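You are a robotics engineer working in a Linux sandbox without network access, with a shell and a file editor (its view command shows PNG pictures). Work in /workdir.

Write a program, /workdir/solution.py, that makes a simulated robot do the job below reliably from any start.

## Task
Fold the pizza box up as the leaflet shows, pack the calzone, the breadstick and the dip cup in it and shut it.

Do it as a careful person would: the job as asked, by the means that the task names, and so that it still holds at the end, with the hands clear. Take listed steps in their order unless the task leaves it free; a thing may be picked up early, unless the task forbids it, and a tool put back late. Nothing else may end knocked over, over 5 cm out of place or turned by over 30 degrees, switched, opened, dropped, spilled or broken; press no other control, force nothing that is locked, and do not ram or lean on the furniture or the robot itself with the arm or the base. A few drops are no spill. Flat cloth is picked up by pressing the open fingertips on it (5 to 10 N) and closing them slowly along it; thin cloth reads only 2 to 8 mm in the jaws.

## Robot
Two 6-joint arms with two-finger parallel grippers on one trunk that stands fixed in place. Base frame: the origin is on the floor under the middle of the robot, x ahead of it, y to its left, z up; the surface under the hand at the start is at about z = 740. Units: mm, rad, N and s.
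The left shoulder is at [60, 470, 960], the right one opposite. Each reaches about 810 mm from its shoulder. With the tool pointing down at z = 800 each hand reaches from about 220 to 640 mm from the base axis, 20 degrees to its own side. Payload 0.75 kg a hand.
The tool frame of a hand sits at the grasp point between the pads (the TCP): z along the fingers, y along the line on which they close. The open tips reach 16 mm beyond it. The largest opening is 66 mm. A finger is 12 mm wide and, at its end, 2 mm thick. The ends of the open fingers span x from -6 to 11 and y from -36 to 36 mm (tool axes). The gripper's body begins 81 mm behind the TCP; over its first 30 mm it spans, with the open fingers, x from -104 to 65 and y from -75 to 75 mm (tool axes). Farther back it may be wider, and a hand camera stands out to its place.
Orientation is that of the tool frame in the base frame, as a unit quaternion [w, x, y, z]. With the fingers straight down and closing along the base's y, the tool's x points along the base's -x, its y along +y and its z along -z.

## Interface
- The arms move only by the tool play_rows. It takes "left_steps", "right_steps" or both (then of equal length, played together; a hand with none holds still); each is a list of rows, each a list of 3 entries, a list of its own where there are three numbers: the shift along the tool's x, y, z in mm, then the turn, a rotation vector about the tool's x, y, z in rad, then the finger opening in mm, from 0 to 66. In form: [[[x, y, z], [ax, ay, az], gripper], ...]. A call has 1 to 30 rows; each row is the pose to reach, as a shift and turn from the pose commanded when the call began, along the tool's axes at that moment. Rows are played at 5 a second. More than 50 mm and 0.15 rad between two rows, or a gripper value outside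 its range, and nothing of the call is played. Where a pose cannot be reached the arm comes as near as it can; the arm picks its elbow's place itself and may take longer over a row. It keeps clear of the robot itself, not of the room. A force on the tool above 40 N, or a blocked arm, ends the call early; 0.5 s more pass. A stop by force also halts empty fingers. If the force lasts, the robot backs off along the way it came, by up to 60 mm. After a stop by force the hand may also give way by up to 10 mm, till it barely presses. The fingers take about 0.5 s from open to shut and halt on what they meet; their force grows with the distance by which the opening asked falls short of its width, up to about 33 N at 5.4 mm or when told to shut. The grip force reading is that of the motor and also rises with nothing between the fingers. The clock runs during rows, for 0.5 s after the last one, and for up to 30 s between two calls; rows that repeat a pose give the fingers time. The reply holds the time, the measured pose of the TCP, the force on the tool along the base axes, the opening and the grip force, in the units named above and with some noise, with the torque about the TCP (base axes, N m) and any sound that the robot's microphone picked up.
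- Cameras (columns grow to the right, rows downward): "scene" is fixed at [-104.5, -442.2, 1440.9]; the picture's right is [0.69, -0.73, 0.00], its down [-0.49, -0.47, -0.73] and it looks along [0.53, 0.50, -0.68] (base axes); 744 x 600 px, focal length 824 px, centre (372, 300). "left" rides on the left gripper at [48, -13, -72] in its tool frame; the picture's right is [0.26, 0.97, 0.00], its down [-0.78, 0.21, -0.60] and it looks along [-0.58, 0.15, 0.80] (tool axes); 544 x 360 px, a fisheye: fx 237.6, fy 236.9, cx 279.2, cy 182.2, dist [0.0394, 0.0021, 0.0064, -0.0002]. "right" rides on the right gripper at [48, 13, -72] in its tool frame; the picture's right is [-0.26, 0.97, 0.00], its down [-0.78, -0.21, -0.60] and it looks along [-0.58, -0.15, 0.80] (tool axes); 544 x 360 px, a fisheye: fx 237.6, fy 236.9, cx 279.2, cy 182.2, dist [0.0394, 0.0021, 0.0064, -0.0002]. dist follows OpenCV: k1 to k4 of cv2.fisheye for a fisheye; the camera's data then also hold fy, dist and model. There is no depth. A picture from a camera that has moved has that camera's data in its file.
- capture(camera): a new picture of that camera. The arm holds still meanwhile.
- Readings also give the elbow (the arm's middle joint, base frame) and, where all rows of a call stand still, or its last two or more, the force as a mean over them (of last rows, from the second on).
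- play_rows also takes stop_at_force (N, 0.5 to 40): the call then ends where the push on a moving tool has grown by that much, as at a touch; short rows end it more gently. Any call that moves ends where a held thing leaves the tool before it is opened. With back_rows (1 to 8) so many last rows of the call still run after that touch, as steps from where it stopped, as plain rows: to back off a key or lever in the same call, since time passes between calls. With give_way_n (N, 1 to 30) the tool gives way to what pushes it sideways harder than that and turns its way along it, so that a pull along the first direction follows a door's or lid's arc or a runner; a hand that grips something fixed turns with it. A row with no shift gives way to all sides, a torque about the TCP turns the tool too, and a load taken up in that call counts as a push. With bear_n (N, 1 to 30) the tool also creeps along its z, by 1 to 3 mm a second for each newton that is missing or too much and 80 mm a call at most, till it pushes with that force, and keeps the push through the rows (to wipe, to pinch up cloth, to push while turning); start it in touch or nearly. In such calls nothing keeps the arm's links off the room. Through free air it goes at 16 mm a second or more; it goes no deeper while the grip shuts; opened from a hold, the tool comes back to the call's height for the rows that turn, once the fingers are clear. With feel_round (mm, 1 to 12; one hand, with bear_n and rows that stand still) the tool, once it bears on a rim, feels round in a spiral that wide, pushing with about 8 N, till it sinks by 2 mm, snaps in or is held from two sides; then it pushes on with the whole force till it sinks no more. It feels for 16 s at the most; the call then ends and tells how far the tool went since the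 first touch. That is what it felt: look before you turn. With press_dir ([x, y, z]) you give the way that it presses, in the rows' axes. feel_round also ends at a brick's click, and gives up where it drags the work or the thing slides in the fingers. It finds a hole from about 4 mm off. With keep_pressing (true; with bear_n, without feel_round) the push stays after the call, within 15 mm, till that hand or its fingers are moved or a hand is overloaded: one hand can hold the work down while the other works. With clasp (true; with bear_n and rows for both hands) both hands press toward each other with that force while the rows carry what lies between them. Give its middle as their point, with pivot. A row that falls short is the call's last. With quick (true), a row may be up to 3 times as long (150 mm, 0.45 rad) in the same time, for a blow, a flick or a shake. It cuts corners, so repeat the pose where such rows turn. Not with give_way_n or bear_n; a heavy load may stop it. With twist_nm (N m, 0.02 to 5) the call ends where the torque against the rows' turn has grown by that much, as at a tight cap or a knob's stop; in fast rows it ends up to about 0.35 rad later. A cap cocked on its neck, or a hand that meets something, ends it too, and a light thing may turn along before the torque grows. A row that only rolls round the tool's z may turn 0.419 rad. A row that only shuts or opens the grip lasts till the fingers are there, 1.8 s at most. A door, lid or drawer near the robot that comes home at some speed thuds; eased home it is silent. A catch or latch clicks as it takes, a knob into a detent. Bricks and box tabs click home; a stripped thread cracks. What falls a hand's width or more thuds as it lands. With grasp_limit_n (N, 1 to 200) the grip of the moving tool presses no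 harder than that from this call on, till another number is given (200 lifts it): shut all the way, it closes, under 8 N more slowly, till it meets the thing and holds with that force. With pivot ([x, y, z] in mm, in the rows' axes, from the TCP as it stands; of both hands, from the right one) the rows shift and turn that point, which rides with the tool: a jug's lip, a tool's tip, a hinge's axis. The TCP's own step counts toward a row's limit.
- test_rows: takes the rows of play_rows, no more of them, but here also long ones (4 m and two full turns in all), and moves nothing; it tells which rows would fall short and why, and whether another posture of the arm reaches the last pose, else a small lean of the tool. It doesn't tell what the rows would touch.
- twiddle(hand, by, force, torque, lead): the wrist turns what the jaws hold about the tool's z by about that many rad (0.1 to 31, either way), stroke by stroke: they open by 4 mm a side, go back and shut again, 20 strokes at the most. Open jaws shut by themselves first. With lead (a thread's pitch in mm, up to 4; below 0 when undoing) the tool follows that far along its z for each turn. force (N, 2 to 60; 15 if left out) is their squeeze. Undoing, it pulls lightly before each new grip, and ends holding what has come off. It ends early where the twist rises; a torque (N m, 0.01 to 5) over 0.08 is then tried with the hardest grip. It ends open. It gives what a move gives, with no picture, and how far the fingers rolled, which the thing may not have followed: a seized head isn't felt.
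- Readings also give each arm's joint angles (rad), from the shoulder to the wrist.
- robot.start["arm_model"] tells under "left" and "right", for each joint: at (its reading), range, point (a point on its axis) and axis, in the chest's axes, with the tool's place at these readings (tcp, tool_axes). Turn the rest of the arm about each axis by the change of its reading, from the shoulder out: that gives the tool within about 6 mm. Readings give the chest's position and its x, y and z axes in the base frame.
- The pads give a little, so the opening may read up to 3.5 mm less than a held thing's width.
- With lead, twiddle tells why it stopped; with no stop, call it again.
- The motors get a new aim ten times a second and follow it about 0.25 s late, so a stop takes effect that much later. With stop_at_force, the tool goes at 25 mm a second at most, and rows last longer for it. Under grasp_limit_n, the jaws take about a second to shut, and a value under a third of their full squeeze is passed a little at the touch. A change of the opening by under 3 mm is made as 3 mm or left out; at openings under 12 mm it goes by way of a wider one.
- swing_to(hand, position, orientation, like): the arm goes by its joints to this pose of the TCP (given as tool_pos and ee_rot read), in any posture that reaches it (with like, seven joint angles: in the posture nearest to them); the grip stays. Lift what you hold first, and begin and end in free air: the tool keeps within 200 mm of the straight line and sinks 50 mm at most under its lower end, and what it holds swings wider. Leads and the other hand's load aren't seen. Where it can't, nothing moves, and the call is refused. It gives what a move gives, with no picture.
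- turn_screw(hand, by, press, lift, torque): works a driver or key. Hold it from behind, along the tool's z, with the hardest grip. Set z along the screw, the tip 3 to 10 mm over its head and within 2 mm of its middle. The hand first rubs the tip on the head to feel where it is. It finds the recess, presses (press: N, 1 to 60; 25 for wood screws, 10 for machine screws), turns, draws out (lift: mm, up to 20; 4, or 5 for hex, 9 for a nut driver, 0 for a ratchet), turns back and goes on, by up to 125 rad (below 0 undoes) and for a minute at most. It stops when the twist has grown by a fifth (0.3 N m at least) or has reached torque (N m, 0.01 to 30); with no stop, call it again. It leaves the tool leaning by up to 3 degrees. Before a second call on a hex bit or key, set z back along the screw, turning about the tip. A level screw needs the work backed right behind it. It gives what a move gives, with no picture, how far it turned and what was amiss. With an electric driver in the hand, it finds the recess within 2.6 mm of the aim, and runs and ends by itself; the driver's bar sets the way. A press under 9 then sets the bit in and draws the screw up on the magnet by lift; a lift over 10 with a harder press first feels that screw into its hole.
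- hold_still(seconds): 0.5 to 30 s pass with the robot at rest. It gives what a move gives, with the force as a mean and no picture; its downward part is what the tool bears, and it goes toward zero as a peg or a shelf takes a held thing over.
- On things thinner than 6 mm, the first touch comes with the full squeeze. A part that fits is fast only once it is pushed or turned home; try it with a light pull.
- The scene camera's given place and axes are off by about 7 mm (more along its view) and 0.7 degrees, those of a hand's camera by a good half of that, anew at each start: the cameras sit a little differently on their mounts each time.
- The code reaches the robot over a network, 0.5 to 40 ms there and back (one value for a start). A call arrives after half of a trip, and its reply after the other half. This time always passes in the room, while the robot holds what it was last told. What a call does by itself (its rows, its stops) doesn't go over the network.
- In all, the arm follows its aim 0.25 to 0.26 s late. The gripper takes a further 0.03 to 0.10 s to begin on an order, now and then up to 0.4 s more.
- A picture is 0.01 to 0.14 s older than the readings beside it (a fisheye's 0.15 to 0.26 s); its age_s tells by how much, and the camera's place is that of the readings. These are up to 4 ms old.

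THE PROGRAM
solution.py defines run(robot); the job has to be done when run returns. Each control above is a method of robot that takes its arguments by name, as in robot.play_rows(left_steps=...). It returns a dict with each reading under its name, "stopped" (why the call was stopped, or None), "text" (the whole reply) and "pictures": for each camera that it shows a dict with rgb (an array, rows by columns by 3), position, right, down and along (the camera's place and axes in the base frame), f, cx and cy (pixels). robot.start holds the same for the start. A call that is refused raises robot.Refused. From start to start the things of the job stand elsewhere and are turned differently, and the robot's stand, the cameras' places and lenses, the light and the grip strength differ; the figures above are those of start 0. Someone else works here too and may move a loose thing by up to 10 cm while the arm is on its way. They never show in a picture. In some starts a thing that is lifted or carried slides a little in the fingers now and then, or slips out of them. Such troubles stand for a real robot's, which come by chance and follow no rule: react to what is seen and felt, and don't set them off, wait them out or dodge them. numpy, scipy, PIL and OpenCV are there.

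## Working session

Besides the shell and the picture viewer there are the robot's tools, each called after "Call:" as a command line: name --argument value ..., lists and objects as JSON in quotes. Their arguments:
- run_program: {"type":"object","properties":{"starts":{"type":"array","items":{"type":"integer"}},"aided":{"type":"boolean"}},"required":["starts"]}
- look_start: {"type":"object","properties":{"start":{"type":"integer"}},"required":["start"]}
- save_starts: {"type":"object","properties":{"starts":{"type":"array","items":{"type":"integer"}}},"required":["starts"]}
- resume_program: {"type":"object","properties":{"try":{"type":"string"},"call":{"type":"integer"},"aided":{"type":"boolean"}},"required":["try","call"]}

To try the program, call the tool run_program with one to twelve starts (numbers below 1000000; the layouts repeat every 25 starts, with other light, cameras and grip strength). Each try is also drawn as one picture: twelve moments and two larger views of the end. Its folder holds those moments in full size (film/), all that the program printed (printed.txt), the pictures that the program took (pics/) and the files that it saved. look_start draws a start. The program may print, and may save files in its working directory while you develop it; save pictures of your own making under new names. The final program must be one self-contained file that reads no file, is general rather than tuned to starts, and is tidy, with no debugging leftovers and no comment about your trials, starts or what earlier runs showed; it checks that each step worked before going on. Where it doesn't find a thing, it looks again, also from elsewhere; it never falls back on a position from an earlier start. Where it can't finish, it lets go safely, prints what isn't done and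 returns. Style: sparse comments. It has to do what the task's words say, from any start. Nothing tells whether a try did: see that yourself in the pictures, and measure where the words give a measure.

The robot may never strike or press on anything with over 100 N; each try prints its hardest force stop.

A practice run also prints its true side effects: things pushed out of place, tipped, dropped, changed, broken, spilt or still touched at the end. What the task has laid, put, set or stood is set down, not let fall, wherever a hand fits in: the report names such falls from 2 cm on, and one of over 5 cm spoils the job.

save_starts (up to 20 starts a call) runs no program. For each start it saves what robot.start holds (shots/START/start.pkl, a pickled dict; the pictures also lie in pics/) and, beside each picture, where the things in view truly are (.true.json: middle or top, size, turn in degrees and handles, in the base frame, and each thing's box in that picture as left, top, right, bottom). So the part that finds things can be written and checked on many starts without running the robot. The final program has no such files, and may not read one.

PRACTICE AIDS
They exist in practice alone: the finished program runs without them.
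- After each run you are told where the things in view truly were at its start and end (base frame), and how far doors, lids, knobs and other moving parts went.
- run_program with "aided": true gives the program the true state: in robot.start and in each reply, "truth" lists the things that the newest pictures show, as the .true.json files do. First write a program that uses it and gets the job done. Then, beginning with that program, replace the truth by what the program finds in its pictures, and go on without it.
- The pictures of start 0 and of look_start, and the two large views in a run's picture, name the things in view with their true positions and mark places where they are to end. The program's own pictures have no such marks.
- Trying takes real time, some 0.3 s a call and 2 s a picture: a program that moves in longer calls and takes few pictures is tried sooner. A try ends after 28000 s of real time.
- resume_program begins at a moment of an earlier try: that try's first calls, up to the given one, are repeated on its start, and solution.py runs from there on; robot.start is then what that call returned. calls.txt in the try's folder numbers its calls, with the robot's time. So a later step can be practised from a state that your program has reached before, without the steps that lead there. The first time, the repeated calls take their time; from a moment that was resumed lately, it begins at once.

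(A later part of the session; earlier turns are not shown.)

```bash
cd /workdir && ls && wc -l src/*.py && cat mk.sh fin.sh lg.sh
```

```text
__pycache__
a_.py
avg.py
bak
bites.py
col.npy
col.py
col2.py
ed.py
endm.py
ev.py
fake.py
feas.py
fin.sh
final_096.py
food_c.py
food_t.py
last.sh
lg.sh
mk.sh
mont.py
pics
rect.py
runs
shots
solution.py
src
start0
t1.py
t10.py
t11.py
t12.py
t13.py
t2.py
t20.py
t21.py
t22.py
t23.py
t24.py
t3.py
t4.py
t5.py
t6.py
t7.py
t8.py
t9.py
tools.py
tuck.py
v
vt.py
   329 src/arm.py
    88 src/box.py
   145 src/box2.py
    47 src/dev.py
   187 src/dev2.py
    20 src/e1.py
    16 src/e10.py
     8 src/e11.py
    13 src/e12.py
    22 src/e13.py
     7 src/e14.py
    16 src/e15.py
    33 src/e16.py
     7 src/e17.py
    13 src/e18.py
    26 src/e19.py
    37 src/e2.py
     9 src/e20.py
    19 src/e21.py
     5 src/e22.py
     4 src/e23.py
     6 src/e24.py
     5 src/e25.py
    14 src/e26.py
     9 src/e27.py
     9 src/e28.py
     8 src/e29.py
    25 src/e3.py
     8 src/e30.py
    11 src/e31.py
     8 src/e32.py
     5 src/e33.py
    19 src/e4.py
    35 src/e40.py
    22 src/e41.py
    23 src/e42.py
    24 src/e5.py
    27 src/e6.py
    51 src/e7.py
    19 src/e8.py
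     5 src/e9.py
   215 src/eyes.py
   195 src/f1.py
   245 src/job.py
   117 src/kin.py
   113 src/kin2.py
     9 src/main.py
    76 src/motion0.py
   139 src/motion1.py
   187 src/motion2.py
   640 src/ops.py
   485 src/ops_old.py
   195 src/view.py
  4000 total
#!/bin/bash
# ./mk.sh [LAST=n] [run call step]  -> dev build, optionally resuming
cd /workdir; for f in kin2 box2 arm view eyes ops job dev2; do cat src/$f.py; echo; echo; done > solution.py
if [[ $1 == LAST=* ]]; then echo $1 >> solution.py; shift; fi
if [ -n "$1" ]; then python3 - "$@" >> solution.py <<'P'
import sys,pickle,zlib,base64
run,call,step=sys.argv[1],int(sys.argv[2]),int(sys.argv[3])
f=open(f'/workdir/runs/{run}/states.pkl','rb')
while True:
    s=pickle.load(f)
    if s['calls']==call: break
print('RESUME=',repr((base64.b64encode(zlib.compress(pickle.dumps(s))).decode(),step)))
P
fi
python3 -m py_compile solution.py
#!/bin/bash
cd /workdir; python3 - <<'P'
parts = [open(f'src/{n}.py').read().strip('\n') for n in 'kin2 box2 arm view eyes ops job main'.split()]
open('solution.py', 'w').write('\n\n\n'.join(parts) + '\n')
P
python3 -m py_compile solution.py; wc solution.py
#!/bin/bash
# ./lg.sh [run] : compact log
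cd /workdir; d=${1:-$(ls -d runs/* | tail -1 | xargs basename)}; cut -c1-${W:-170} runs/$d/log.txt | grep -vE "^[0-9]+ cal |^  route" | sed -E 's/([a-z_]+):[0-9]+/\1/'
```

```bash
cd /workdir && cat src/ops.py
```

```text
FRONT_SPOTS = [(0, (0, -70)), (0.1, (0, -115)), (0.2, (0, -170)), (0.3, (55, -175)), (0.3, (-55, -175))]
FLOOR_SPOTS = [(0, (0, -25)), (0.2, (0, -10))]
WALL_SPOTS = [(0, (0, -114)), (0.3, (0, -108))]
BACK_SPOTS = [(0, (0, 20)), (0.3, (0, 40)), (0.6, (0, 60))]
WING_SPOTS = [(0, (0, 35)), (0.2, (0, 5)), (0.4, (0, -25))]
DRAG_SPOTS = {"left": [(0, "lid", (0, 200)), (0.2, "lid", (0, 245)), (0.3, "base", (0, 45)), (0.4, "base", (40, 45))],
              "right": [(0, "base", (0, -40)), (0.1, "front", (0, -115)), (0.2, "inner", (0, -175)),
                        (0.3, "inner", (-55, -175)), (0.4, "near front ear", (-112, -118))],
              "alone": [(0, "base", (0, 45)), (0.2, "base", (0, 20)), (0.4, "lid", (0, 170))]}
DOUBLE_WALL, FRONT_EARS = ["front", "top", "inner"], ["near front ear", "far front ear"]
FRONT_WAYS = [(lean / 60 - across / 100, (across, lean, side)) for across in (0, -15, -30) for lean in (0, 8, 16, 22, 28) for side in (1, -1)]


def crease_torque(name, angle):
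    if not name.endswith("side"):
        return PANELS[name].length * 1.1
    splaying_ears = 250 * np.clip((angle - 130) / 12, 0, 1)
    return PANELS[name].length * (1.1 + 0.016 * max(angle, 0)) + splaying_ears


def springback(angle):
    """Where a crease comes to rest after it was bent so far."""
    return 0.55 * angle - 6


def leans(headings, tilts):
    return [(tilt, heading, leaning(heading, tilt, roll))
            for tilt in tilts for heading in headings for roll in ((0, 90, 180, 270) if tilt else (0,))]


class Pinch:
    """Poses in which one finger stands just inside a crease while the other bears on the panel's edge."""

    def __init__(self, box, name, across, lean, side):
        panel = PANELS[name]
        self.span, self.depth, self.side = panel.span, 8, side
        self.wide = min(66, self.span + self.depth + 9)
        self.out = box.place[:3, :3] @ panel.out
        self.foot = apply(box.place, panel.point(across, -self.depth, 1.5 + 6 * abs(np.sin(rad(lean)))))
        self.upright = turn(self.out * rad(lean)) @ axes(-Z, -side * self.out)

    def step(self, tilt, width, press=0, z=0, order=None, share=0, shove=0):
        R = turn(cross(self.out, Z) * rad(tilt)) @ self.upright
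        step = finger(self.foot + Z * z, R, width, self.side, -Z * press - self.out * shove, order)
        step.point = step.point - Y * self.side * width * share
        return step

    def heights(self, arm):
        """Of the inner and the outer fingertip."""
        return apply(arm.at, TIP + np.outer([1, -1], Y * self.side * arm.width / 2))[:, 2]


class Hands(Eyes):
    """The pieces of handwork. Each plans a way, looks from above its start, and then acts."""

    def plan(self, arm, ways, steps_of, what, touch=(), beside=None):
        def ease():
            way = self.choose(arm, ways, steps_of, touch, beside)
            return -1 if way is None else self.merit(arm, steps_of(way), touch, beside)

        way = self.choose(arm, ways, steps_of, touch, beside)
        if way is None:
            raise NoWay(f"the {arm.name} arm finds no way to {what}", ease)
        return way

    def plan_held(self, arm, ways, steps_of, what, touch, spots, later=()):
        """Plan a piece of work, and have the other hand hold the box down clear of it."""
        other = self.other(arm)
        self.let_go(arm)
        holding = np.any(other.step.push) and all(self.clearance(other, other.aim, 6, box, beside=NOTHING) > 0 for box in later)
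        way = self.choose(arm, ways, steps_of, touch) if holding else None
        if way is None:
            way = self.plan(arm, ways, steps_of, what, touch, NOTHING)
            self.hold(other, spots, self.swept(arm, steps_of(way)), later)
        return way

    def approach(self, arm, steps_of, way):
        """Go to a way's first step; returns its steps for the box as it is seen from there."""
        thought = self.box.place
        self.travel(arm, steps_of(way)[0])
        self.glance(arm)
        shift, angle = gap(thought, self.box.place)
        if shift > 15 or angle > 0.1:
            raise Again("the box has moved")
        steps = steps_of(way)
        if gap(arm.step.T, steps[0].T)[0] > 30:
            self.travel(arm, steps[0])
        return steps

    def swept(self, arm, steps):
        balls = [arm.balls(arm.posture(step), step.width) for step in steps]
        return [np.concatenate(part) for part in zip(*balls)]

    def expect(self, angles):
        self.box = self.box.bent(angles)

    def let_go(self, arm):
        if np.any(arm.step.push):
            self.go(arm, arm.step.moved(), arm.step.moved(Z * 45 - 45 * arm.step.T[:3, 2]))

    def take_card(self, arm, force):
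        self.grip(arm, 0, grasp_limit_n=force)
        if not 0.8 < arm.width < 6:
            raise Again("the fingers missed the card")

    def lean_axes(self, tilt, lean, side):
        """Jaws along the box, the wrist tilted toward its front and leaning toward its near side."""
        return self.box.place[:3, :3] @ turn(X * rad(tilt)) @ turn(-Y * rad(lean)) @ axes(-Z, side * Y)

    def press_ways(self, arm, spots):
        """Ways to press on the card, best with level jaws: one fingertip alone may pierce it."""
        toward = -90 * arm.chain.sign + self.box.yaw
        return [(cost + abs(heading - toward) / 150 + abs(tilt - 44) / 60 + 0.4 * (abs(R[2, 1]) > 0.1), (spot, R))
                for cost, spot in spots for tilt, heading, R in leans(toward + np.arange(-45, 46, 15), (20, 32, 44, 50))]

    def hold(self, arm, spots, beside, later=(), touch=(), force=20):
        def steps(way):
            step = corner(apply(self.box.place, [*way[0], 2]), way[1], 6)
            return [step.moved(Z * 40 - 55 * way[1][:, 2]), step] + [Step(step.T, 6, box=box) for box in later]

        self.let_go(arm)
        way = self.plan(arm, self.press_ways(arm, spots), steps, "hold the box", touch, beside)
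        above, step, *_ = self.approach(arm, steps, way)
        self.go(arm, above, step.moved(Z * (22 if touch else 10)))
        self.go(arm, step, step.moved(push=-Z * force), pace=5)

    def drag(self, goal, arms, press=11):
        """Slide the box toward a place with the fingertips; it takes both hands to turn it."""
        def steps(way):
            first, last = (corner(apply(place, [*way[0], 2]), way[1], 6) for place in (self.box.place, goal))
            first.box, last.box = self.box, Box(goal, self.box.angles)
            return [first.moved(Z * 70), first, last, last.moved(Z * 70)]

        ways, beside = {}, NOTHING
        for arm in (self.right, self.left):
            self.let_go(arm)
        for arm in arms:
            spots = [(cost, spot) for cost, name, spot in DRAG_SPOTS[arm.name if len(arms) == 2 else "alone"]
                     if apply(self.box.frame(name), [*spot, 0])[2] < TABLE + 3 and apply(self.box.place, [*spot, 0])[0] > self.edge + 15]
            ways[arm] = self.plan(arm, self.press_ways(arm, spots), steps, "slide the box", beside=beside)
            beside = self.swept(arm, steps(ways[arm])[1:2])
        if len(arms) == 2:
            self.travel(arms[0], steps(ways[arms[0]])[0])
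        else:
            self.park(self.other(arms[0]))
        self.approach(arms[-1], steps, ways[arms[-1]])
        start, down = self.box.place, {arm: steps(ways[arm])[1] for arm in arms}
        self.do({arm: arm.line([down[arm].moved(Z * 8)]) for arm in arms})
        self.do({arm: arm.line([down[arm], down[arm].moved(push=-Z * press)], 4) for arm in arms})
        n = int(max(gap(down[arm].T, steps(ways[arm])[2].T)[0] for arm in arms) / 8) + 2
        paths = {}
        for arm in arms:
            points = [apply(blend(start, goal, s), [*ways[arm][0], 0]) for s in np.linspace(0, 1, n)]
            push = press * (0.55 * unit(points[-1] - points[0] + 1e-6) - Z)
            paths[arm] = [down[arm].moved(p - points[0], push=push) for p in points]
        self.do(paths)
        for _ in range(2):
            lag = {arm: (paths[arm][-1].T - arm.at)[:3, 3] * [1, 1, 0] for arm in arms}
            self.do({arm: [arm.step.moved(lag[arm], push=arm.step.push)] * 2 for arm in arms})
        self.box = Box(goal, self.box.angles)
        self.do({arm: arm.line([arm.step.moved(), arm.step.moved(Z * 70)]) for arm in arms})

    def level(self, arm, pinch):
        """Set both fingertips down and return the tilt at which both bear."""
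        at, wide = pinch.step, pinch.wide
        self.go(arm, at(2, wide, z=70), at(2, wide, z=15), at(2, wide, z=5))
        self.go(arm, at(2, wide), at(2, wide, 12), pace=10)
        pinch.foot[2] = pinch.heights(arm)[0]
        low = -2.5
        if (pinch.foot + pinch.out * wide)[0] > self.edge + 12:
            self.go(arm, at(-7, wide, 12, z=3, share=1), angle=0.04)
            low = np.clip(deg((pinch.heights(arm)[1] - pinch.foot[2]) / wide) + 0.2, -3.7, -1.2)
        self.go(arm, at(low, wide, 14, share=0.4), angle=0.03)
        return low

    def pinch(self, arm, name, middle, top):
        """Bend a flat panel to the given angle with one hand, in stages: grip it, tilt the hand, let go."""
        def steps(way):
            pinch = Pinch(self.box, name, *way)
            at, wide = pinch.step, pinch.wide
            return [at(0, wide, z=70), at(-7, wide, z=3), at(26, wide), at(52, wide - 17), at(48, 10)]

        self.let_go(arm)
        ways = [(abs(shift) / 150 + abs(lean) / 25, (middle + shift, lean, side))
                for shift in (0, 25, -25, 50 * (middle == 0)) for lean in (0, -7, 7, -14, 14) for side in (1, -1)]
        way = self.plan(arm, ways, steps, f"lift the {name}", [name], NOTHING)
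        self.make_room(arm, steps(way))
        self.approach(arm, steps, way)
        pinch = Pinch(self.box, name, *way)
        try:
            low = self.level(arm, pinch)
            for _ in range(5):
                if self.bite(arm, pinch, name, low, top) >= top:
                    break
        finally:
            free = Step(arm.at, min(66, arm.width + 5))
            self.play({arm: [free]})
            self.go(arm, free.moved(Z * 9), pinch.step(0, pinch.wide, z=12), pinch.step(0, pinch.wide, z=75))

    def bite(self, arm, pinch, name, low, top):
        """One stage of the pinch; returns about how far the panel was bent."""
        def at(tilt, width, share=0):
            press = np.interp(tilt, [25, 50], [18, 13]) if rest > 6 else 25 + 4 * pinch.out[0]
            return pinch.step(tilt, width, press, order=0, share=share, shove=5 + 4 * firm)

        rest = self.box.angles[name]
        firm = rest < 6 and pinch.out[0] > 0.5
        squeeze = 14 + 3 * firm
        raised, flat = rest > 22, low if rest < 20 else 0
        expected = pinch.depth + pinch.span * np.cos(rad(rest)) - 1
        self.do({arm: [at(flat, expected, 0.3)] * 6}, grasp_limit_n=7)
        edge = arm.width
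        if edge < expected - 15 and not raised:
            raise Again("the finger slid over the edge")
        self.do({arm: [at(flat, edge, 0.15)] * 3}, grasp_limit_n=squeeze)
        by_faces = arm.width < max(edge - 7, 24)
        tilt = top - 67 if by_faces else 50 if rest > 6 else 24
        width, peak = arm.width, top if by_faces else rest + tilt + 5
        self.expect({name: springback(peak)})
        if rest < 6:
            for start in (0, 3):
                self.go(arm, at(start, width), angle=0.03, grasp_limit_n=squeeze)
        self.go(arm, at(6, width - 1), at(tilt, max(width - tilt / 8, 8)), angle=0.12, grasp_limit_n=squeeze)
        if not by_faces and arm.width < width - 14:
            raise Again("the finger slid off the edge")
        self.go(arm, pinch.step(0 if by_faces else tilt / 2, arm.width, 8, order=0, shove=3), angle=0.12)
        if peak < top:
            self.do({arm: [pinch.step(tilt / 2, arm.width + 4, 10)]})
            self.go(arm, pinch.step(flat, pinch.wide, 12, share=0.2), angle=0.12, pace=12)
        return peak

    def make_room(self, arm, steps):
        other = self.other(arm)
        if self.apart(self.swept(arm, steps), other.balls(other.aim, other.step.width)) < 10:
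            self.let_go(other)
            self.park(other)

    def sweep(self, arm, name, top, middle, overlap, spots):
        """Push a standing panel over to the given angle with the shut fingers."""
        first, panel = self.box.angles[name], PANELS[name]
        last = max(first, springback(top)) - 8

        def at(way, angle, load=0):
            across, R = way
            drop = overlap * (1 - np.sin(rad(min(angle, 90))))
            radius = panel.span - np.interp(angle, [100, 140], [overlap, 7])
            return against(self.box.bent({name: angle}), name, across, radius, R, 0, load * crease_torque(name, angle), drop)

        def steps(way):
            start, end = beside(at(way, first), name, 10), beside(at(way, last), name, 10)
            return [start.moved(Z * 65), start, *[at(way, a) for a in np.linspace(first, top, 4)[1:]], end, end.moved(Z * 65)]

        stiff = name.endswith("side")
        ways = [(shift / 200 + tilt / 120, (middle + shift, R)) for shift in ((0, 30, 55) if stiff else (0,))
                for tilt, _, R in leans(self.box.yaw + np.arange(0, 360, 30), (0, 15, 28, 40))]
        way = self.plan_held(arm, ways, steps, f"fold the {name}", [name], spots)
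        above, start, *_, end, away = self.approach(arm, steps, way)
        angles = np.linspace(first, 142 if stiff else top, int((top - first) / 20) + 2)
        path = [start, at(way, first)] + [at(way, a, min(1, 0.4 + (a - first) / 40)) for a in angles]
        self.go(arm, above, start, pace=15)
        self.expect({name: springback(top)} | {ear: -38 for ear in CREASES if PANELS[ear].parent == name})
        self.do({arm: arm.line(path, 10) + path[-1:] * 2})
        load, angle = 1, 0
        for _ in range(10 * stiff):
            reach = apply(inv(self.box.place) @ arm.at, arm.step.point) - panel.hinge
            before, angle = angle, deg(np.arctan2(reach[2], reach @ panel.out)) + 2
            if angle > top or angle > 157 and angle - before < 1.5:
                break
            load += np.clip((30 - np.linalg.norm(arm.force)) / 40, -0.3, 0.3 if angle - before < 5 or not before else 0)
            self.do({arm: [at(way, angle + 3, load)] * 4})
        self.go(arm, *[at(way, a, load=0.3) for a in np.linspace(top, last, 5)[1:-1]], end, away, pace=20)

    def turn_ear(self, arm, name, top=168):
        """Take an ear by its upper edge and turn it in, well past square."""
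        wall = PANELS[name].parent
        first, upright = self.box.angles[name], self.box.angles[wall]

        def at(way, angle, side=min(upright, 80), width=0, lead=0):
            sign, lean = way
            bent = self.box.bent({name: angle, wall: side})
            spot = apply(bent.frame(name), PANELS[name].point(125 * PANELS[wall].out[0], 36, CARD / 2))
            normal = bent.bent({name: angle + lead}).frame(name)[:3, 2]
            away = unit((spot - arm.chain.shoulder) * [1, 1, 0])
            step = finger(spot, axes(away * np.tan(rad(lean)) - Z, sign * normal), width)
< truncated lines 285-385 >
...0, 0.5), at(way, 60), under, pace=8)
        self.let_go(other)
        self.go(arm, start, above)

    def roll(self, arm):
        """Roll the inner wall over with one finger while the other backs the front wall, then squeeze it down."""
        front, top, inner = (self.box.angles[name] for name in DOUBLE_WALL)

        def at(way, angles, tilt, width, radius, force=0, clear=0):
            across, lean, side, _ = way
            bent = self.box.bent(dict(zip(DOUBLE_WALL, angles)))
            F = bent.frame("inner")
            spot = apply(F, PANELS["inner"].point(across, radius, -1 - clear))
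            step = finger(spot, self.lean_axes(tilt, np.interp(tilt, [12, 40], [lean, 0]), side), width, side, F[:3, 2] * force)
            step.box = bent
            return step

        def backed(way, angles, low, force, widest=66):
            tip = at(way, angles, 0, 0, 36)
            wall = apply(tip.box.frame("front"), PANELS["front"].point(way[0], low, -2))
            _, y, z = (apply(tip.T, tip.point) - wall) @ self.box.place[:3, :3]
            tilt = min(np.arctan2(z, y), rad(way[3]))
            return at(way, angles, deg(tilt), min(widest, z / np.sin(tilt) if z > y else np.hypot(y, z)), 36, force)

        def steps(way):
            astride = at(way, (89, 92, 88), 0, 12, 40).moved(self.box.place[:3, 1] * 7, 30)
            ending = [at(way, (88, 92, 66), -6, 24, 44), astride, astride.moved(Z * 70)]
            if front > 78:
                return ending[::-1] + ending[1:]
            start = at(way, (front, top, inner), way[3] - 10, 22, 36, clear=18)
            rising = [(wall, low, max(heading - wall - inner, top - 10)) for wall, low, heading in
                      ((35, 34, 105), (45, 34, 130), (60, 38, 136), (75, 40, 140), (86, 42, 150))]
            path = [backed(way, (wall, fold, inner), low, 1.5, min(66, 2 * wall - 32)) for wall, low, fold in rising]
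            path += [backed(way, (86, *angles), low, force) for angles, low, force in (((76, 8), 40, 2), ((90, 18), 38, 5), ((90, 30), 35, 4))
                     if sum(angles) > rising[-1][2] + inner or angles[1] == 30]
            return [start.moved(Z * 50), start, *path, at(way, (88, 92, 48), 4, 36, 40), *ending]

        other = self.other(arm)
        ways = [(cost + (55 - steepest) / 20, (*way, steepest)) for cost, way in FRONT_WAYS for steepest in (55, 50, 45)]
        way = self.plan_held(arm, ways, steps, "roll the inner wall over", DOUBLE_WALL + FRONT_EARS, BACK_SPOTS)
        *path, low, astride, away = self.approach(arm, steps, way)
        if front > 78:
            self.go(arm, *path, pace=10)
            low = at(way, (89, 90, 88), -4, 12, 44)
        else:
            self.expect({"front": 50, "top": 55})
            self.go(arm, *path[:-1], pace=10, grasp_limit_n=200)
            self.do({arm: [path[-1].moved(width=0, push=-Z * 5)] * 4}, grasp_limit_n=9)
            self.go(arm, low.moved(width=0, push=-Z * 4), pace=5)
            self.expect({name: 88 for name in DOUBLE_WALL})
        self.do({arm: [low.moved(width=0)] * 4, other: [other.step.moved(push=-Z * 13)]}, grasp_limit_n=200)
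        tilts = ((6, 6), (12, 6), (0, 0), (-6, -10), (0, -10))
        self.go(arm, *[at(way, (89, 90, 88), tilt, 12, 42).moved(width=0, push=Z * pull) for tilt, pull in tilts], angle=0.06)
        self.do({arm: [arm.step.moved(width=arm.width + 5)]})
        self.go(arm, astride, away)
        self.let_go(other)

    def press_front(self, arm, across, force, tilts, later=()):
        """Press on the front wall's top; returns the way back."""
        def steps(R):
            step = corner(apply(self.box.place, [across, -88, 54]), R, 30)
            return [step.moved(Z * 25 - 50 * R[:, 2]), step] + [Step(step.T, 30, box=box) for box in later]

        ways = [(abs(tilt - tilts[0]) / 60, leaning(self.box.yaw - 90, tilt, roll)) for tilt in tilts for roll in (0, 180)]
        way = self.plan(arm, ways, steps, "press the front wall", DOUBLE_WALL, NOTHING)
        self.make_room(arm, steps(way))
        above, step, *_ = self.approach(arm, steps, way)
        self.go(arm, above, step.moved(Z * 8))
        self.go(arm, step, step.moved(push=-Z * force), pace=5)
        return [step.moved(), step.moved(Z * 6 - 40 * way[:, 2]), above]

    def lift_lid(self, arm, top):
        """Lift the lid by a wing, close to the back wall so that the wall's crease is the one that gives."""
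        first, last = self.box.angles["back"], top / 2 - 5

        def at(way, back, width=0):
            lean, sign = way
            lid = np.interp(back, [first, top], [self.box.angles["lid"], 0])
            bent = self.box.bent({"back": back, "lid": lid, "near wing": 90})
            spot = apply(bent.frame("near wing"), PANELS["near wing"].point(207, 24, CARD / 2))
            step = finger(spot, bent.place[:3, :3] @ turn(X * rad(back + lid - lean)) @ axes(-Z, sign * X), width)
            step.box = bent
            return step

        def steps(way):
            start, end = at(way, first, 22), at(way, last, 22)
            return [start.moved(Z * 55), start, at(way, top), end, end.moved(-55 * end.T[:3, 2])]

        ways = [(abs(lean - 25) / 50, (lean, sign)) for lean in (15, 25, 35) for sign in (1, -1)]
        way = self.plan_held(arm, ways, steps, "lift the lid", ["near wing"], FLOOR_SPOTS)
        above, start, _, end, away = self.approach(arm, steps, way)
        path = [at(way, a) for a in (*np.linspace(first, top, 7)[1:], *np.linspace(top, last, 4)[1:])]
        self.go(arm, above, start, pace=15)
        self.take_card(arm, 25)
        self.expect({"back": last - 11})
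        self.go(arm, *path, pace=12)
        self.do({arm: [end] * 2 + arm.line([end, away])})

    def raise_back(self, arm):
        """From behind, push the back wall upright and the lid over far enough to break its crease."""
        first, bent = self.box.angles["back"], self.box.angles["lid"]

        def at(way, back, lid=bent, clear=0):
            heading, side = way
            drop = 24 * (1 - np.sin(rad(min(back + lid, 90))))
            step = against(self.box.bent({"back": back, "lid": lid}), "lid", 0, 152, leaning(self.box.yaw + heading, 46, 90 * side), drop=drop)
            return step.moved(clear * self.box.place[:3, 1])

        def steps(way):
            start, end = at(way, first, clear=35), at(way, 37, 11, 35)
            return [start.moved(Z * 70), start, at(way, first), at(way, 55), at(way, 90), at(way, 90, 32), end, end.moved(Z * 70)]

        ways = [((heading - 90) / 60, (heading, side)) for heading in (90, 105, 120) for side in (1, -1)]
        way = self.plan_held(arm, ways, steps, "raise the back wall", ["flap", "lid"], FLOOR_SPOTS, [self.box.bent({"back": 90, "lid": 32})])
        above, start, *_, end, away = self.approach(arm, steps, way)
        self.go(arm, above, start, pace=15)
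        path = [at(way, a) for a in np.linspace(first, 90, 7)] + [at(way, 90, a) for a in (12, 24, 36)]
        self.expect({"back": 36, "lid": 10})
        self.go(arm, *path, *[at(way, b, l) for b, l in ((78, 28), (66, 22), (54, 16), (42, 11))], pace=15)
        self.go(arm, end, away)

    def put_in(self, arm, name, food):
        """Carry a thing to its place in the box and set it down."""
        (_, width), slot = FOOD[name]
        wide = min(66, width + 18)
        self.packed.pop(name, None)
        self.aisle = max(-80, min(food[name].foot[1] + 55, 0))
        self.loose = np.vstack([np.empty((0, 4))] + [item.balls() for other, item in food.items() if other != name])

        def grasp(heading, tilt, cant, roll):
            R = leaning(heading, tilt)
            return turn(cross(R[:, 1], Z) * rad(cant)) @ R @ turn(Z * rad(roll))

        def steps(way):
            heading, spin, tilt, cant, rock, roll = way
            R = grasp(food[name].heading + heading, tilt, cant, roll)
            rise = 2.5 + 6 * np.sin(rad(tilt)) + wide / 2 * np.sin(rad(abs(cant)))
            take = finger(food[name].foot + Z * rise, R, wide)
            rise += (width / 2 + 4) * np.sin(rad(abs(rock)))
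            put = finger(apply(self.box.place, [*slot, CARD + rise]), grasp(self.box.yaw + spin, tilt, cant + rock, roll), width + 8)
            high = [step.moved(Z * (TABLE + 62 - foot)) for step, foot in ((take, food[name].foot[2]), (put, TABLE + CARD))]
            return [take.moved(Z * 25 - 45 * R[:, 2]), take, *high, put, put.moved(Z * 45 - 30 * put.T[:3, 2])]

        round_one = name == "dip cup"
        cants = (0,) if round_one else (0, 4, -4, 8, -8)
        ways = [(tilt / 80 + abs(cant) / 7 + abs(rock) / 30 + abs(spin + 90) / 200, (heading, spin, tilt, cant, rock, roll))
                for heading in range(0, 360, 20 if round_one else 180) for spin in ((-90, -105, -120) if round_one else (-90,))
                for tilt in range(0, 46, 6) for cant in cants for rock in cants for roll in (0, 180)]
        way = self.plan(arm, ways, steps, f"pack the {name}", beside=NOTHING)
        self.make_room(arm, steps(way))
        self.travel(arm, steps(way)[0])
        seen = self.find_food(self.snap(arm), food[name].foot[2], 0.4 if round_one else 0.18).get(name)
        if seen is None or np.linalg.norm((seen.foot - food[name].foot)[:2]) > 12:
            raise Again(f"the {name} has moved")
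        across = steps(way)[1].T[:3, 1] * [1, 1, 0]
        food[name] = food[name]._replace(foot=food[name].foot + across * (across @ (seen.foot - food[name].foot)))
        above, take, lifted, over, put, away = steps(way)
        self.go(arm, above, take.moved(Z * 15), pace=20)
        self.go(arm, take.moved(-Z * 7), pace=6)
        take = take.moved(Z * (arm.at[2, 3] + 1 - take.T[2, 3]))
        self.go(arm, take)
        self.go(arm, take.moved(Z * np.clip(take.T[2, 3] - arm.at[2, 3], -2, 2)))
        self.handled.add(name)
        self.grip(arm, 0, 4, grasp_limit_n=4)
        if not width - 12 < arm.width < width + 6:
            raise Again(f"the {name} is not in the fingers")
        for goals, pace in (([lifted, over], 18), ([put.moved(Z * 12)], 18), ([put], 4)):
            if not self.play({arm: arm.line([goal.moved(width=0) for goal in goals], pace)}) and arm.width > width - 14:
                self.go(arm, goals[-1].moved(width=0), pace=pace)
            if arm.width < width - 14:
                raise Again(f"the {name} slipped out")
        food[name] = food[name]._replace(foot=apply(self.box.place, [*slot, CARD]), heading=self.box.yaw + 90)
        self.packed[name] = Item(np.array([*slot, CARD]), 90, food[name].size, 0).balls()
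        self.grip(arm, put.width)
        self.go(arm, put.moved(Z * 25), away, pace=15, grasp_limit_n=200)

    def shut(self):
        """The left hand brings the lid over and backs the box; the right tucks the flap in and presses the lid home."""
        L, R = self.left, self.right
        back, lid, flap = min(self.box.angles["back"], 40), min(self.box.angles["lid"], 25), self.box.angles["flap"]
        inward, slack = self.box.place[:3, 1], self.box.angles["lid"] > 40

        def behind(side, back, lid, radius, clear=0, force=0):
            bent = self.box.bent({"back": back, "lid": lid})
            F = bent.frame("lid")
            step = finger(apply(F, PANELS["lid"].point(0, radius, -clear)), self.lean_axes(-42, 0, side), 64, -side, F[:3, 2] * force)
            step.box = bent
            return step

        def backing(side, lid, force=3, shove=0):
            step = behind(side, 90, lid, 47 / np.sin(rad(lid)) + 1.5 / np.tan(rad(lid)), 0, force)
            step.push = step.push - shove * inward
            return step

        def over(side):
            keys = [(back, lid, 200, 50), (back, lid, 160, 30), (back + 8, lid, 155, 6), (65, lid + 4, 125, 2, 1),
                    (70, 18, 32, 1, 2), (90, 32, 38, 1, 3)]
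            return [behind(side, *key) for key in keys] + [backing(side, 62)]

        def tucking(side, lid, flap, clear=0, force=0):
            bent = self.box.bent({"back": 90, "lid": lid, "flap": flap})
            F = bent.frame("flap")
            step = finger(apply(F, PANELS["flap"].point(0, 22, -clear - 1)), self.lean_axes(45, 0, side), 0, push=F[:3, 2] * force)
            step.box = bent
            return step

        def tuck(side):
            # A lid that has been down before gives more under the finger.
            low = 61 + 6 * slack
            keys = [(low, flap, 45), (low, flap, 4), (low + 2, 85, 0, 2), (low + 2, 114, 0, 3), (69, 114, 0, 3), (75, 114, 0, 3), (80, 112, 0, 3)]
            return [tucking(side, *key) for key in keys]

        sides, touch = [(0, 1), (0, -1)], ["lid", "flap", "back", "top", "inner", "front"]
        left = self.plan(L, sides, over, "bring the lid over", touch, NOTHING)
        right = self.plan(R, sides, tuck, "tuck the flap in", touch, self.swept(L, over(left)[-1:]))
        away = self.press_front(R, 0, 12, (40, 30, 48, 20), [over(left)[-1].box])
        start, *path = over(left)
        self.travel(L, start)
        height = R.at[2, 3]
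        self.go(L, *path, pace=12)
        if R.at[2, 3] < height - 7:
            raise Again("the box slid from under the hand")
        self.box = path[-1].box
        self.sprung = self.box.bent({"back": 48, "lid": 42})
        self.go(R, *away, away[-1].moved(-30 * inward))
        start, *path = tuck(right)
        self.travel(R, start)
        for step in path:
            self.do({R: R.line([step], 8), L: L.line([backing(left, step.box.angles["lid"] + 1, 4, 2)], 2)})
        self.go(L, backing(left, 83, 7, 2), pace=5)
        height = L.at[2, 3]
        self.go(R, R.step.moved(Z * 10 - 25 * inward))
        self.go(L, backing(left, 87, 7), pace=4)
        self.expect({"back": 89, "lid": 90, "flap": 90})
        if L.at[2, 3] > height - 5:
            raise Again("the lid does not sink, so its flap is outside")
        self.go(R, R.step.moved(Z * 35))
        self.press_lid()

    def press_lid(self):
        """Press the lid's front down flush with the walls, and take both hands away."""
        def steps(side):
            top = corner(apply(self.box.place, [0, -62, 54]), self.lean_axes(40, 0, side), 0)
            return [top.moved(Z * (25 + 3 * max(0, 178 - self.box.angles["back"] - self.box.angles["lid"]))), top]

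        L, R = self.left, self.right
        turned = [(gap(steps(side)[0].T, R.step.T)[1], side) for side in (1, -1)]
        if not np.any(L.step.push):
            self.park(L)
        above, top = steps(self.plan(R, turned, steps, "press the lid", list(PANELS)))
        self.travel(R, above)
        self.go(R, top, top.moved(push=-Z * 2), pace=5)
        self.expect({"back": 89, "lid": 91, "flap": 90})
        if np.any(L.step.push):
            self.go(L, L.step.moved(), *[L.step.moved(Z * z + 15 * self.box.place[:3, 1]) for z in (15, 70)])
        self.go(R, top, top.moved(Z * 30), top.moved(Z * 90 - 100 * self.box.place[:3, 1]), pace=8)
```

```bash
cd /workdir && cat src/job.py src/main.py
```

```text
TRAY = ["near side", "far side", *FRONT_EARS, *DOUBLE_WALL]


class Job(Hands):
    """The leaflet's steps, each repeated until a look shows that it worked."""

    def __init__(self, robot):
        super().__init__(robot)
        self.ideal = self.sprung = None

    def back_off(self):
        """Let go with both hands and draw the fingers out along their own length."""
        for arm in sorted((self.left, self.right), key=lambda arm: np.any(arm.step.push)):
            if arm.at[2, 3] > TABLE + 170 and not np.any(arm.step.push):
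                continue
            step = Step(arm.at, min(66, arm.width + 14))
            self.play({arm: [Step(arm.at, arm.width)] + [step] * 2}, grasp_limit_n=200)
            way = [step.moved(-s * step.T[:3, 2] + Z * s / 8) for s in np.arange(15, 121, 15)]
            while way and self.merit(arm, [step] + way, list(PANELS), NOTHING) < -1:
                way.pop()
            if way:
                self.play({arm: arm.line(way)})

    def until(self, what, done, act, look, tries=5):
        ideal = self.ideal
        for _ in range(tries):
            if done():
                break
            try:
                self.settle(30)
                act()
            except Stuck as trouble:
                self.back_off()
                if isinstance(trouble, NoWay):
                    self.make_way(trouble.ease)
            look()
        self.ideal = ideal
        if not done():
            raise Stuck(f"could not {what}")

    def places(self):
        """Where the box would stand on the table and clear of other things, the nearest to the ideal place first."""
        points = apply(inv(self.box.place), each(self.box.rim_frames(), RIM))
        points = points[points[:, 2] < 40, :2][::2]
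        if self.box.angles["front"] + self.box.angles["top"] < 20:
            points = np.vstack([points, [(-30, -212), (0, -212)]])
        ideal = np.array([max(self.ideal[0], self.edge + 98), self.ideal[1]])
        spots = ideal + np.mgrid[-80:41:10, -60:121:5].reshape(2, -1).T
        spots = spots[spots[:, 0] >= max(self.edge + 98, 290)]
        room = cKDTree(self.things[:, :2]).query(spots[:, None] + points, distance_upper_bound=14)[0].min(1)
        spots = spots[room >= min(14, room.max())]
        return [pose([*spot, TABLE]) for spot in sorted(spots, key=lambda spot: np.linalg.norm(spot - ideal))]

    def make_way(self, ease):
        """Slide the box to a place at which a piece of work is well within reach."""
        box, tried = self.box, []
        for place in self.places():
            if all(gap(place, other)[0] > 14 for _, other in tried):
                self.box = Box(place, box.angles)
                tried.append((ease(), place))
                if tried[-1][0] > 0.4:
                    break
        self.box = box
        merit, place = max(tried, key=lambda pair: pair[0])
        if merit >= 0:
            self.ideal = place[:2, 3]
            self.settle(5)

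    def settle(self, tolerance=12):
        """Bring the box to its work place."""
        L, R = self.left, self.right
        for passes in range(7):
            goal = self.places()[0]
            shift, angle = gap(self.box.place, goal)
            if shift < tolerance + 2 * passes and deg(angle) < 0.3 * (tolerance + 2 * passes) or self.box.angles["lid"] > 45:
                return
            goals = [blend(self.box.place, goal, share) for share in (1, 0.5, 0.25)]
            drags = [(self.drag, place, (R, L)) for place in goals]
            drags.insert(1 if shift > tolerance else 3, (self.drag, pose(goal[:3, 3], self.box.place[:3, :3]), (L,)))
            carries = [(self.carry, place, arm, name) for place in goals for arm in (L, R)
                       for name in ("near side", "far side") if self.box.angles[name] > 80]
            for move, *how in carries + drags:
                try:
                    move(*how)
                except NoWay:
                    continue
                except Stuck:
                    self.back_off()
                break
            self.inspect(L)

    def bend(self, name, least, act, also=(), tries=5):
        def look():
            self.inspect(self.left, {name: 40} | dict(also))

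        self.until(f"fold the {name}", lambda: self.box.angles[name] >= least, act, look, tries)

    def side_walls(self):
        self.settle()
        for name in ("near side", "far side"):
            self.bend(name, 28, lambda: self.pinch(self.left, name, 0, 82), tries=15)
        for name in ("near side", "far side"):
            ears = {ear: 15 for ear in CREASES if PANELS[ear].parent == name}
            self.bend(name, 84, lambda: self.sweep(self.left, name, 165, 10, 13, FRONT_SPOTS), ears)

    def ears(self):
        for name in ("near back ear", "far back ear", "near front ear", "far front ear"):
            self.bend(name, 72, lambda: self.turn_ear(self.left, name), {PANELS[name].parent: 6})

    def front_wall(self):
        self.bend("front", 25, lambda: self.raise_front(self.right), {"top": 15, "inner": 12, "near side": 6})

    def inner_wall(self):
        def clicked():
            return self.clicks >= 2

        def look():
            self.inspect(self.right, {} if clicked() else {"front": 35, "top": 20, "inner": 35})

        def press():
            if pressed and not clicked():
                self.roll(self.right)
            self.go(self.right, *self.press_front(self.right, 0, 25, (0, 8, 16, 24)))
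            pressed.append(True)

        self.until("crease the wall's top", lambda: self.box.angles["top"] + self.box.angles["inner"] > 42,
                   lambda: self.crease_top(self.right), lambda: self.inspect(self.left, {"front": 15, "top": 25}))
        self.ideal = (385, 100 - max(0, self.edge - 287))
        pressed = []
        self.settle()
        self.until("roll the inner wall over", lambda: clicked() or self.box.angles["front"] > 78, lambda: self.roll(self.right), look, 6)
        self.fixed |= {name: 90 for name in TRAY}
        self.expect(self.fixed)
        self.until("lock the inner wall", lambda: pressed and clicked(), press, look, 5)

    def wings_and_flap(self):
        self.settle()
        for name, middle in (("near wing", 245), ("far wing", 245), ("flap", 0)):
            self.bend(name, 54, lambda: self.pinch(self.left, name, middle, 115), tries=15)
        for name in ("near wing", "far wing"):
            self.bend(name, 86, lambda: self.sweep(self.left, name, 178, 225, 10, WING_SPOTS))

    def back_wall(self):
        def raise_further():
            if self.box.angles["lid"] < 15:
                self.raise_back(self.left)
            else:
                self.lift_lid(self.left, 82)

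        self.bend("back", 6, lambda: self.lift_lid(self.left, 55), {"back": 15, "lid": 12})
        self.bend("back", 23, raise_further, {"back": 25, "lid": 20, "flap": 8})

    def seek_food(self, food):
        """Look over the board and the box until all three things are seen."""
        found = {}
        self.let_go(self.right)
        self.park(self.left)
        board = self.things[np.abs(self.things[:, 1] + 180) < 200]
        board = board[board[:, 0] < self.behind + 200]
        places = [item.foot for item in food.values()] or [np.median(board, 0) if len(board) else np.array([450, -200, TABLE])]
        grid = np.mgrid[330:700:120, -320:20:110, TABLE:TABLE + 1].reshape(3, -1).T
        places += [self.box.place[:3, 3], *sorted(grid, key=lambda place: np.linalg.norm(place - places[0]))]
        for place in places:
            if any(np.linalg.norm(place - item.foot) < 40 for item in found.values()):
                continue
            points = place + np.mgrid[-120:121:60, -50:51:50, 0:1].reshape(3, -1).T
            found = self.find_food(self.view(self.right, points, place + Z * 270)) | found
            if len(found) == len(FOOD):
                return found
        raise Stuck("cannot see the " + " and the ".join(name for name in FOOD if name not in found))

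    def pack(self):
        food = {}

        def look():
            food.update(self.seek_food(food))

        def inside(name):
            item = food[name]
            along = turn(Z * rad(item.heading))[:, 0] * (item.size[0] - item.size[1]) / 2
            ends = apply(inv(self.box.place), [item.foot + along, item.foot - along])[:, :2]
            return name in self.packed and np.abs(ends).max() + item.size[1] / 2 < 80

        self.settle()
        look()
        for name in [*FOOD, *FOOD]:
            self.until(f"pack the {name}", lambda: inside(name), lambda: self.put_in(self.right, name, food), look, 8)

    def close(self):
        def lid():
            return self.box.angles["back"] + self.box.angles["lid"]

        def look():
            self.park(self.right)
            if lid() > 170:
                with suppress(Stuck):
                    self.inspect(self.left, {"back": 6, "lid": 25, "flap": 8}, 220)
                    if lid() > 160:
                        return
            self.box = self.sprung
            self.inspect(self.left, {"back": 15, "lid": 20, "flap": 15})

        def act():
            self.sprung = self.box
            if lid() < 150:
                self.shut()
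            else:
                self.press_lid()

        self.inspect(self.left, {"back": 12, "lid": 12})
        self.until("shut the lid", lambda: lid() > 175, act, look)

    def begin(self):
        self.calibrate()
        self.ideal = (385, 215)
        self.behind = max(385, self.edge + 98) + 175
        with suppress(Stuck):
            for item in self.seek_food({}).values():
                for x, y, _, radius in item.balls():
                    self.tall |= np.linalg.norm(GROUND[..., :2] - [x, y], axis=2) < radius - 3
            self.list_things()

    def withdraw(self):
        """Let go and take both hands away, as far as that can be done."""
        for move in (self.back_off, lambda: self.park(self.right), lambda: self.park(self.left)):
            with suppress(Stuck, self.robot.Refused):
                move()

    def attempt(self, step):
        """Do a step, with a fresh look and another go if it gets stuck; returns what stopped it, if anything."""
        trouble = None
        for _ in range(3):
            try:
                if trouble and self.ideal is not None:
                    self.inspect(self.left, {name: 10 for name, angle in self.box.angles.items() if angle > 5})
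                return step(self)
            except (Stuck, self.robot.Refused, ValueError) as error:
                trouble = error
                self.withdraw()
        return trouble


STEPS = [(Job.begin, "finding the box"), (Job.side_walls, "the side walls"), (Job.ears, "the ears"),
         (Job.front_wall, "the front wall"), (Job.inner_wall, "the inner wall"), (Job.wings_and_flap, "the wings and the flap"),
         (Job.back_wall, "the back wall"), (Job.pack, "packing the food"), (Job.close, "shutting the lid")]
def run(robot):
    job = Job(robot)
    for done, (step, _) in enumerate(STEPS):
        trouble = job.attempt(step)
        if trouble:
            print(f"Stopped: {trouble}. Not done: {', '.join(what for _, what in STEPS[done:])}.")
            return
    job.withdraw()
    print("The box is folded, packed and shut.")
```

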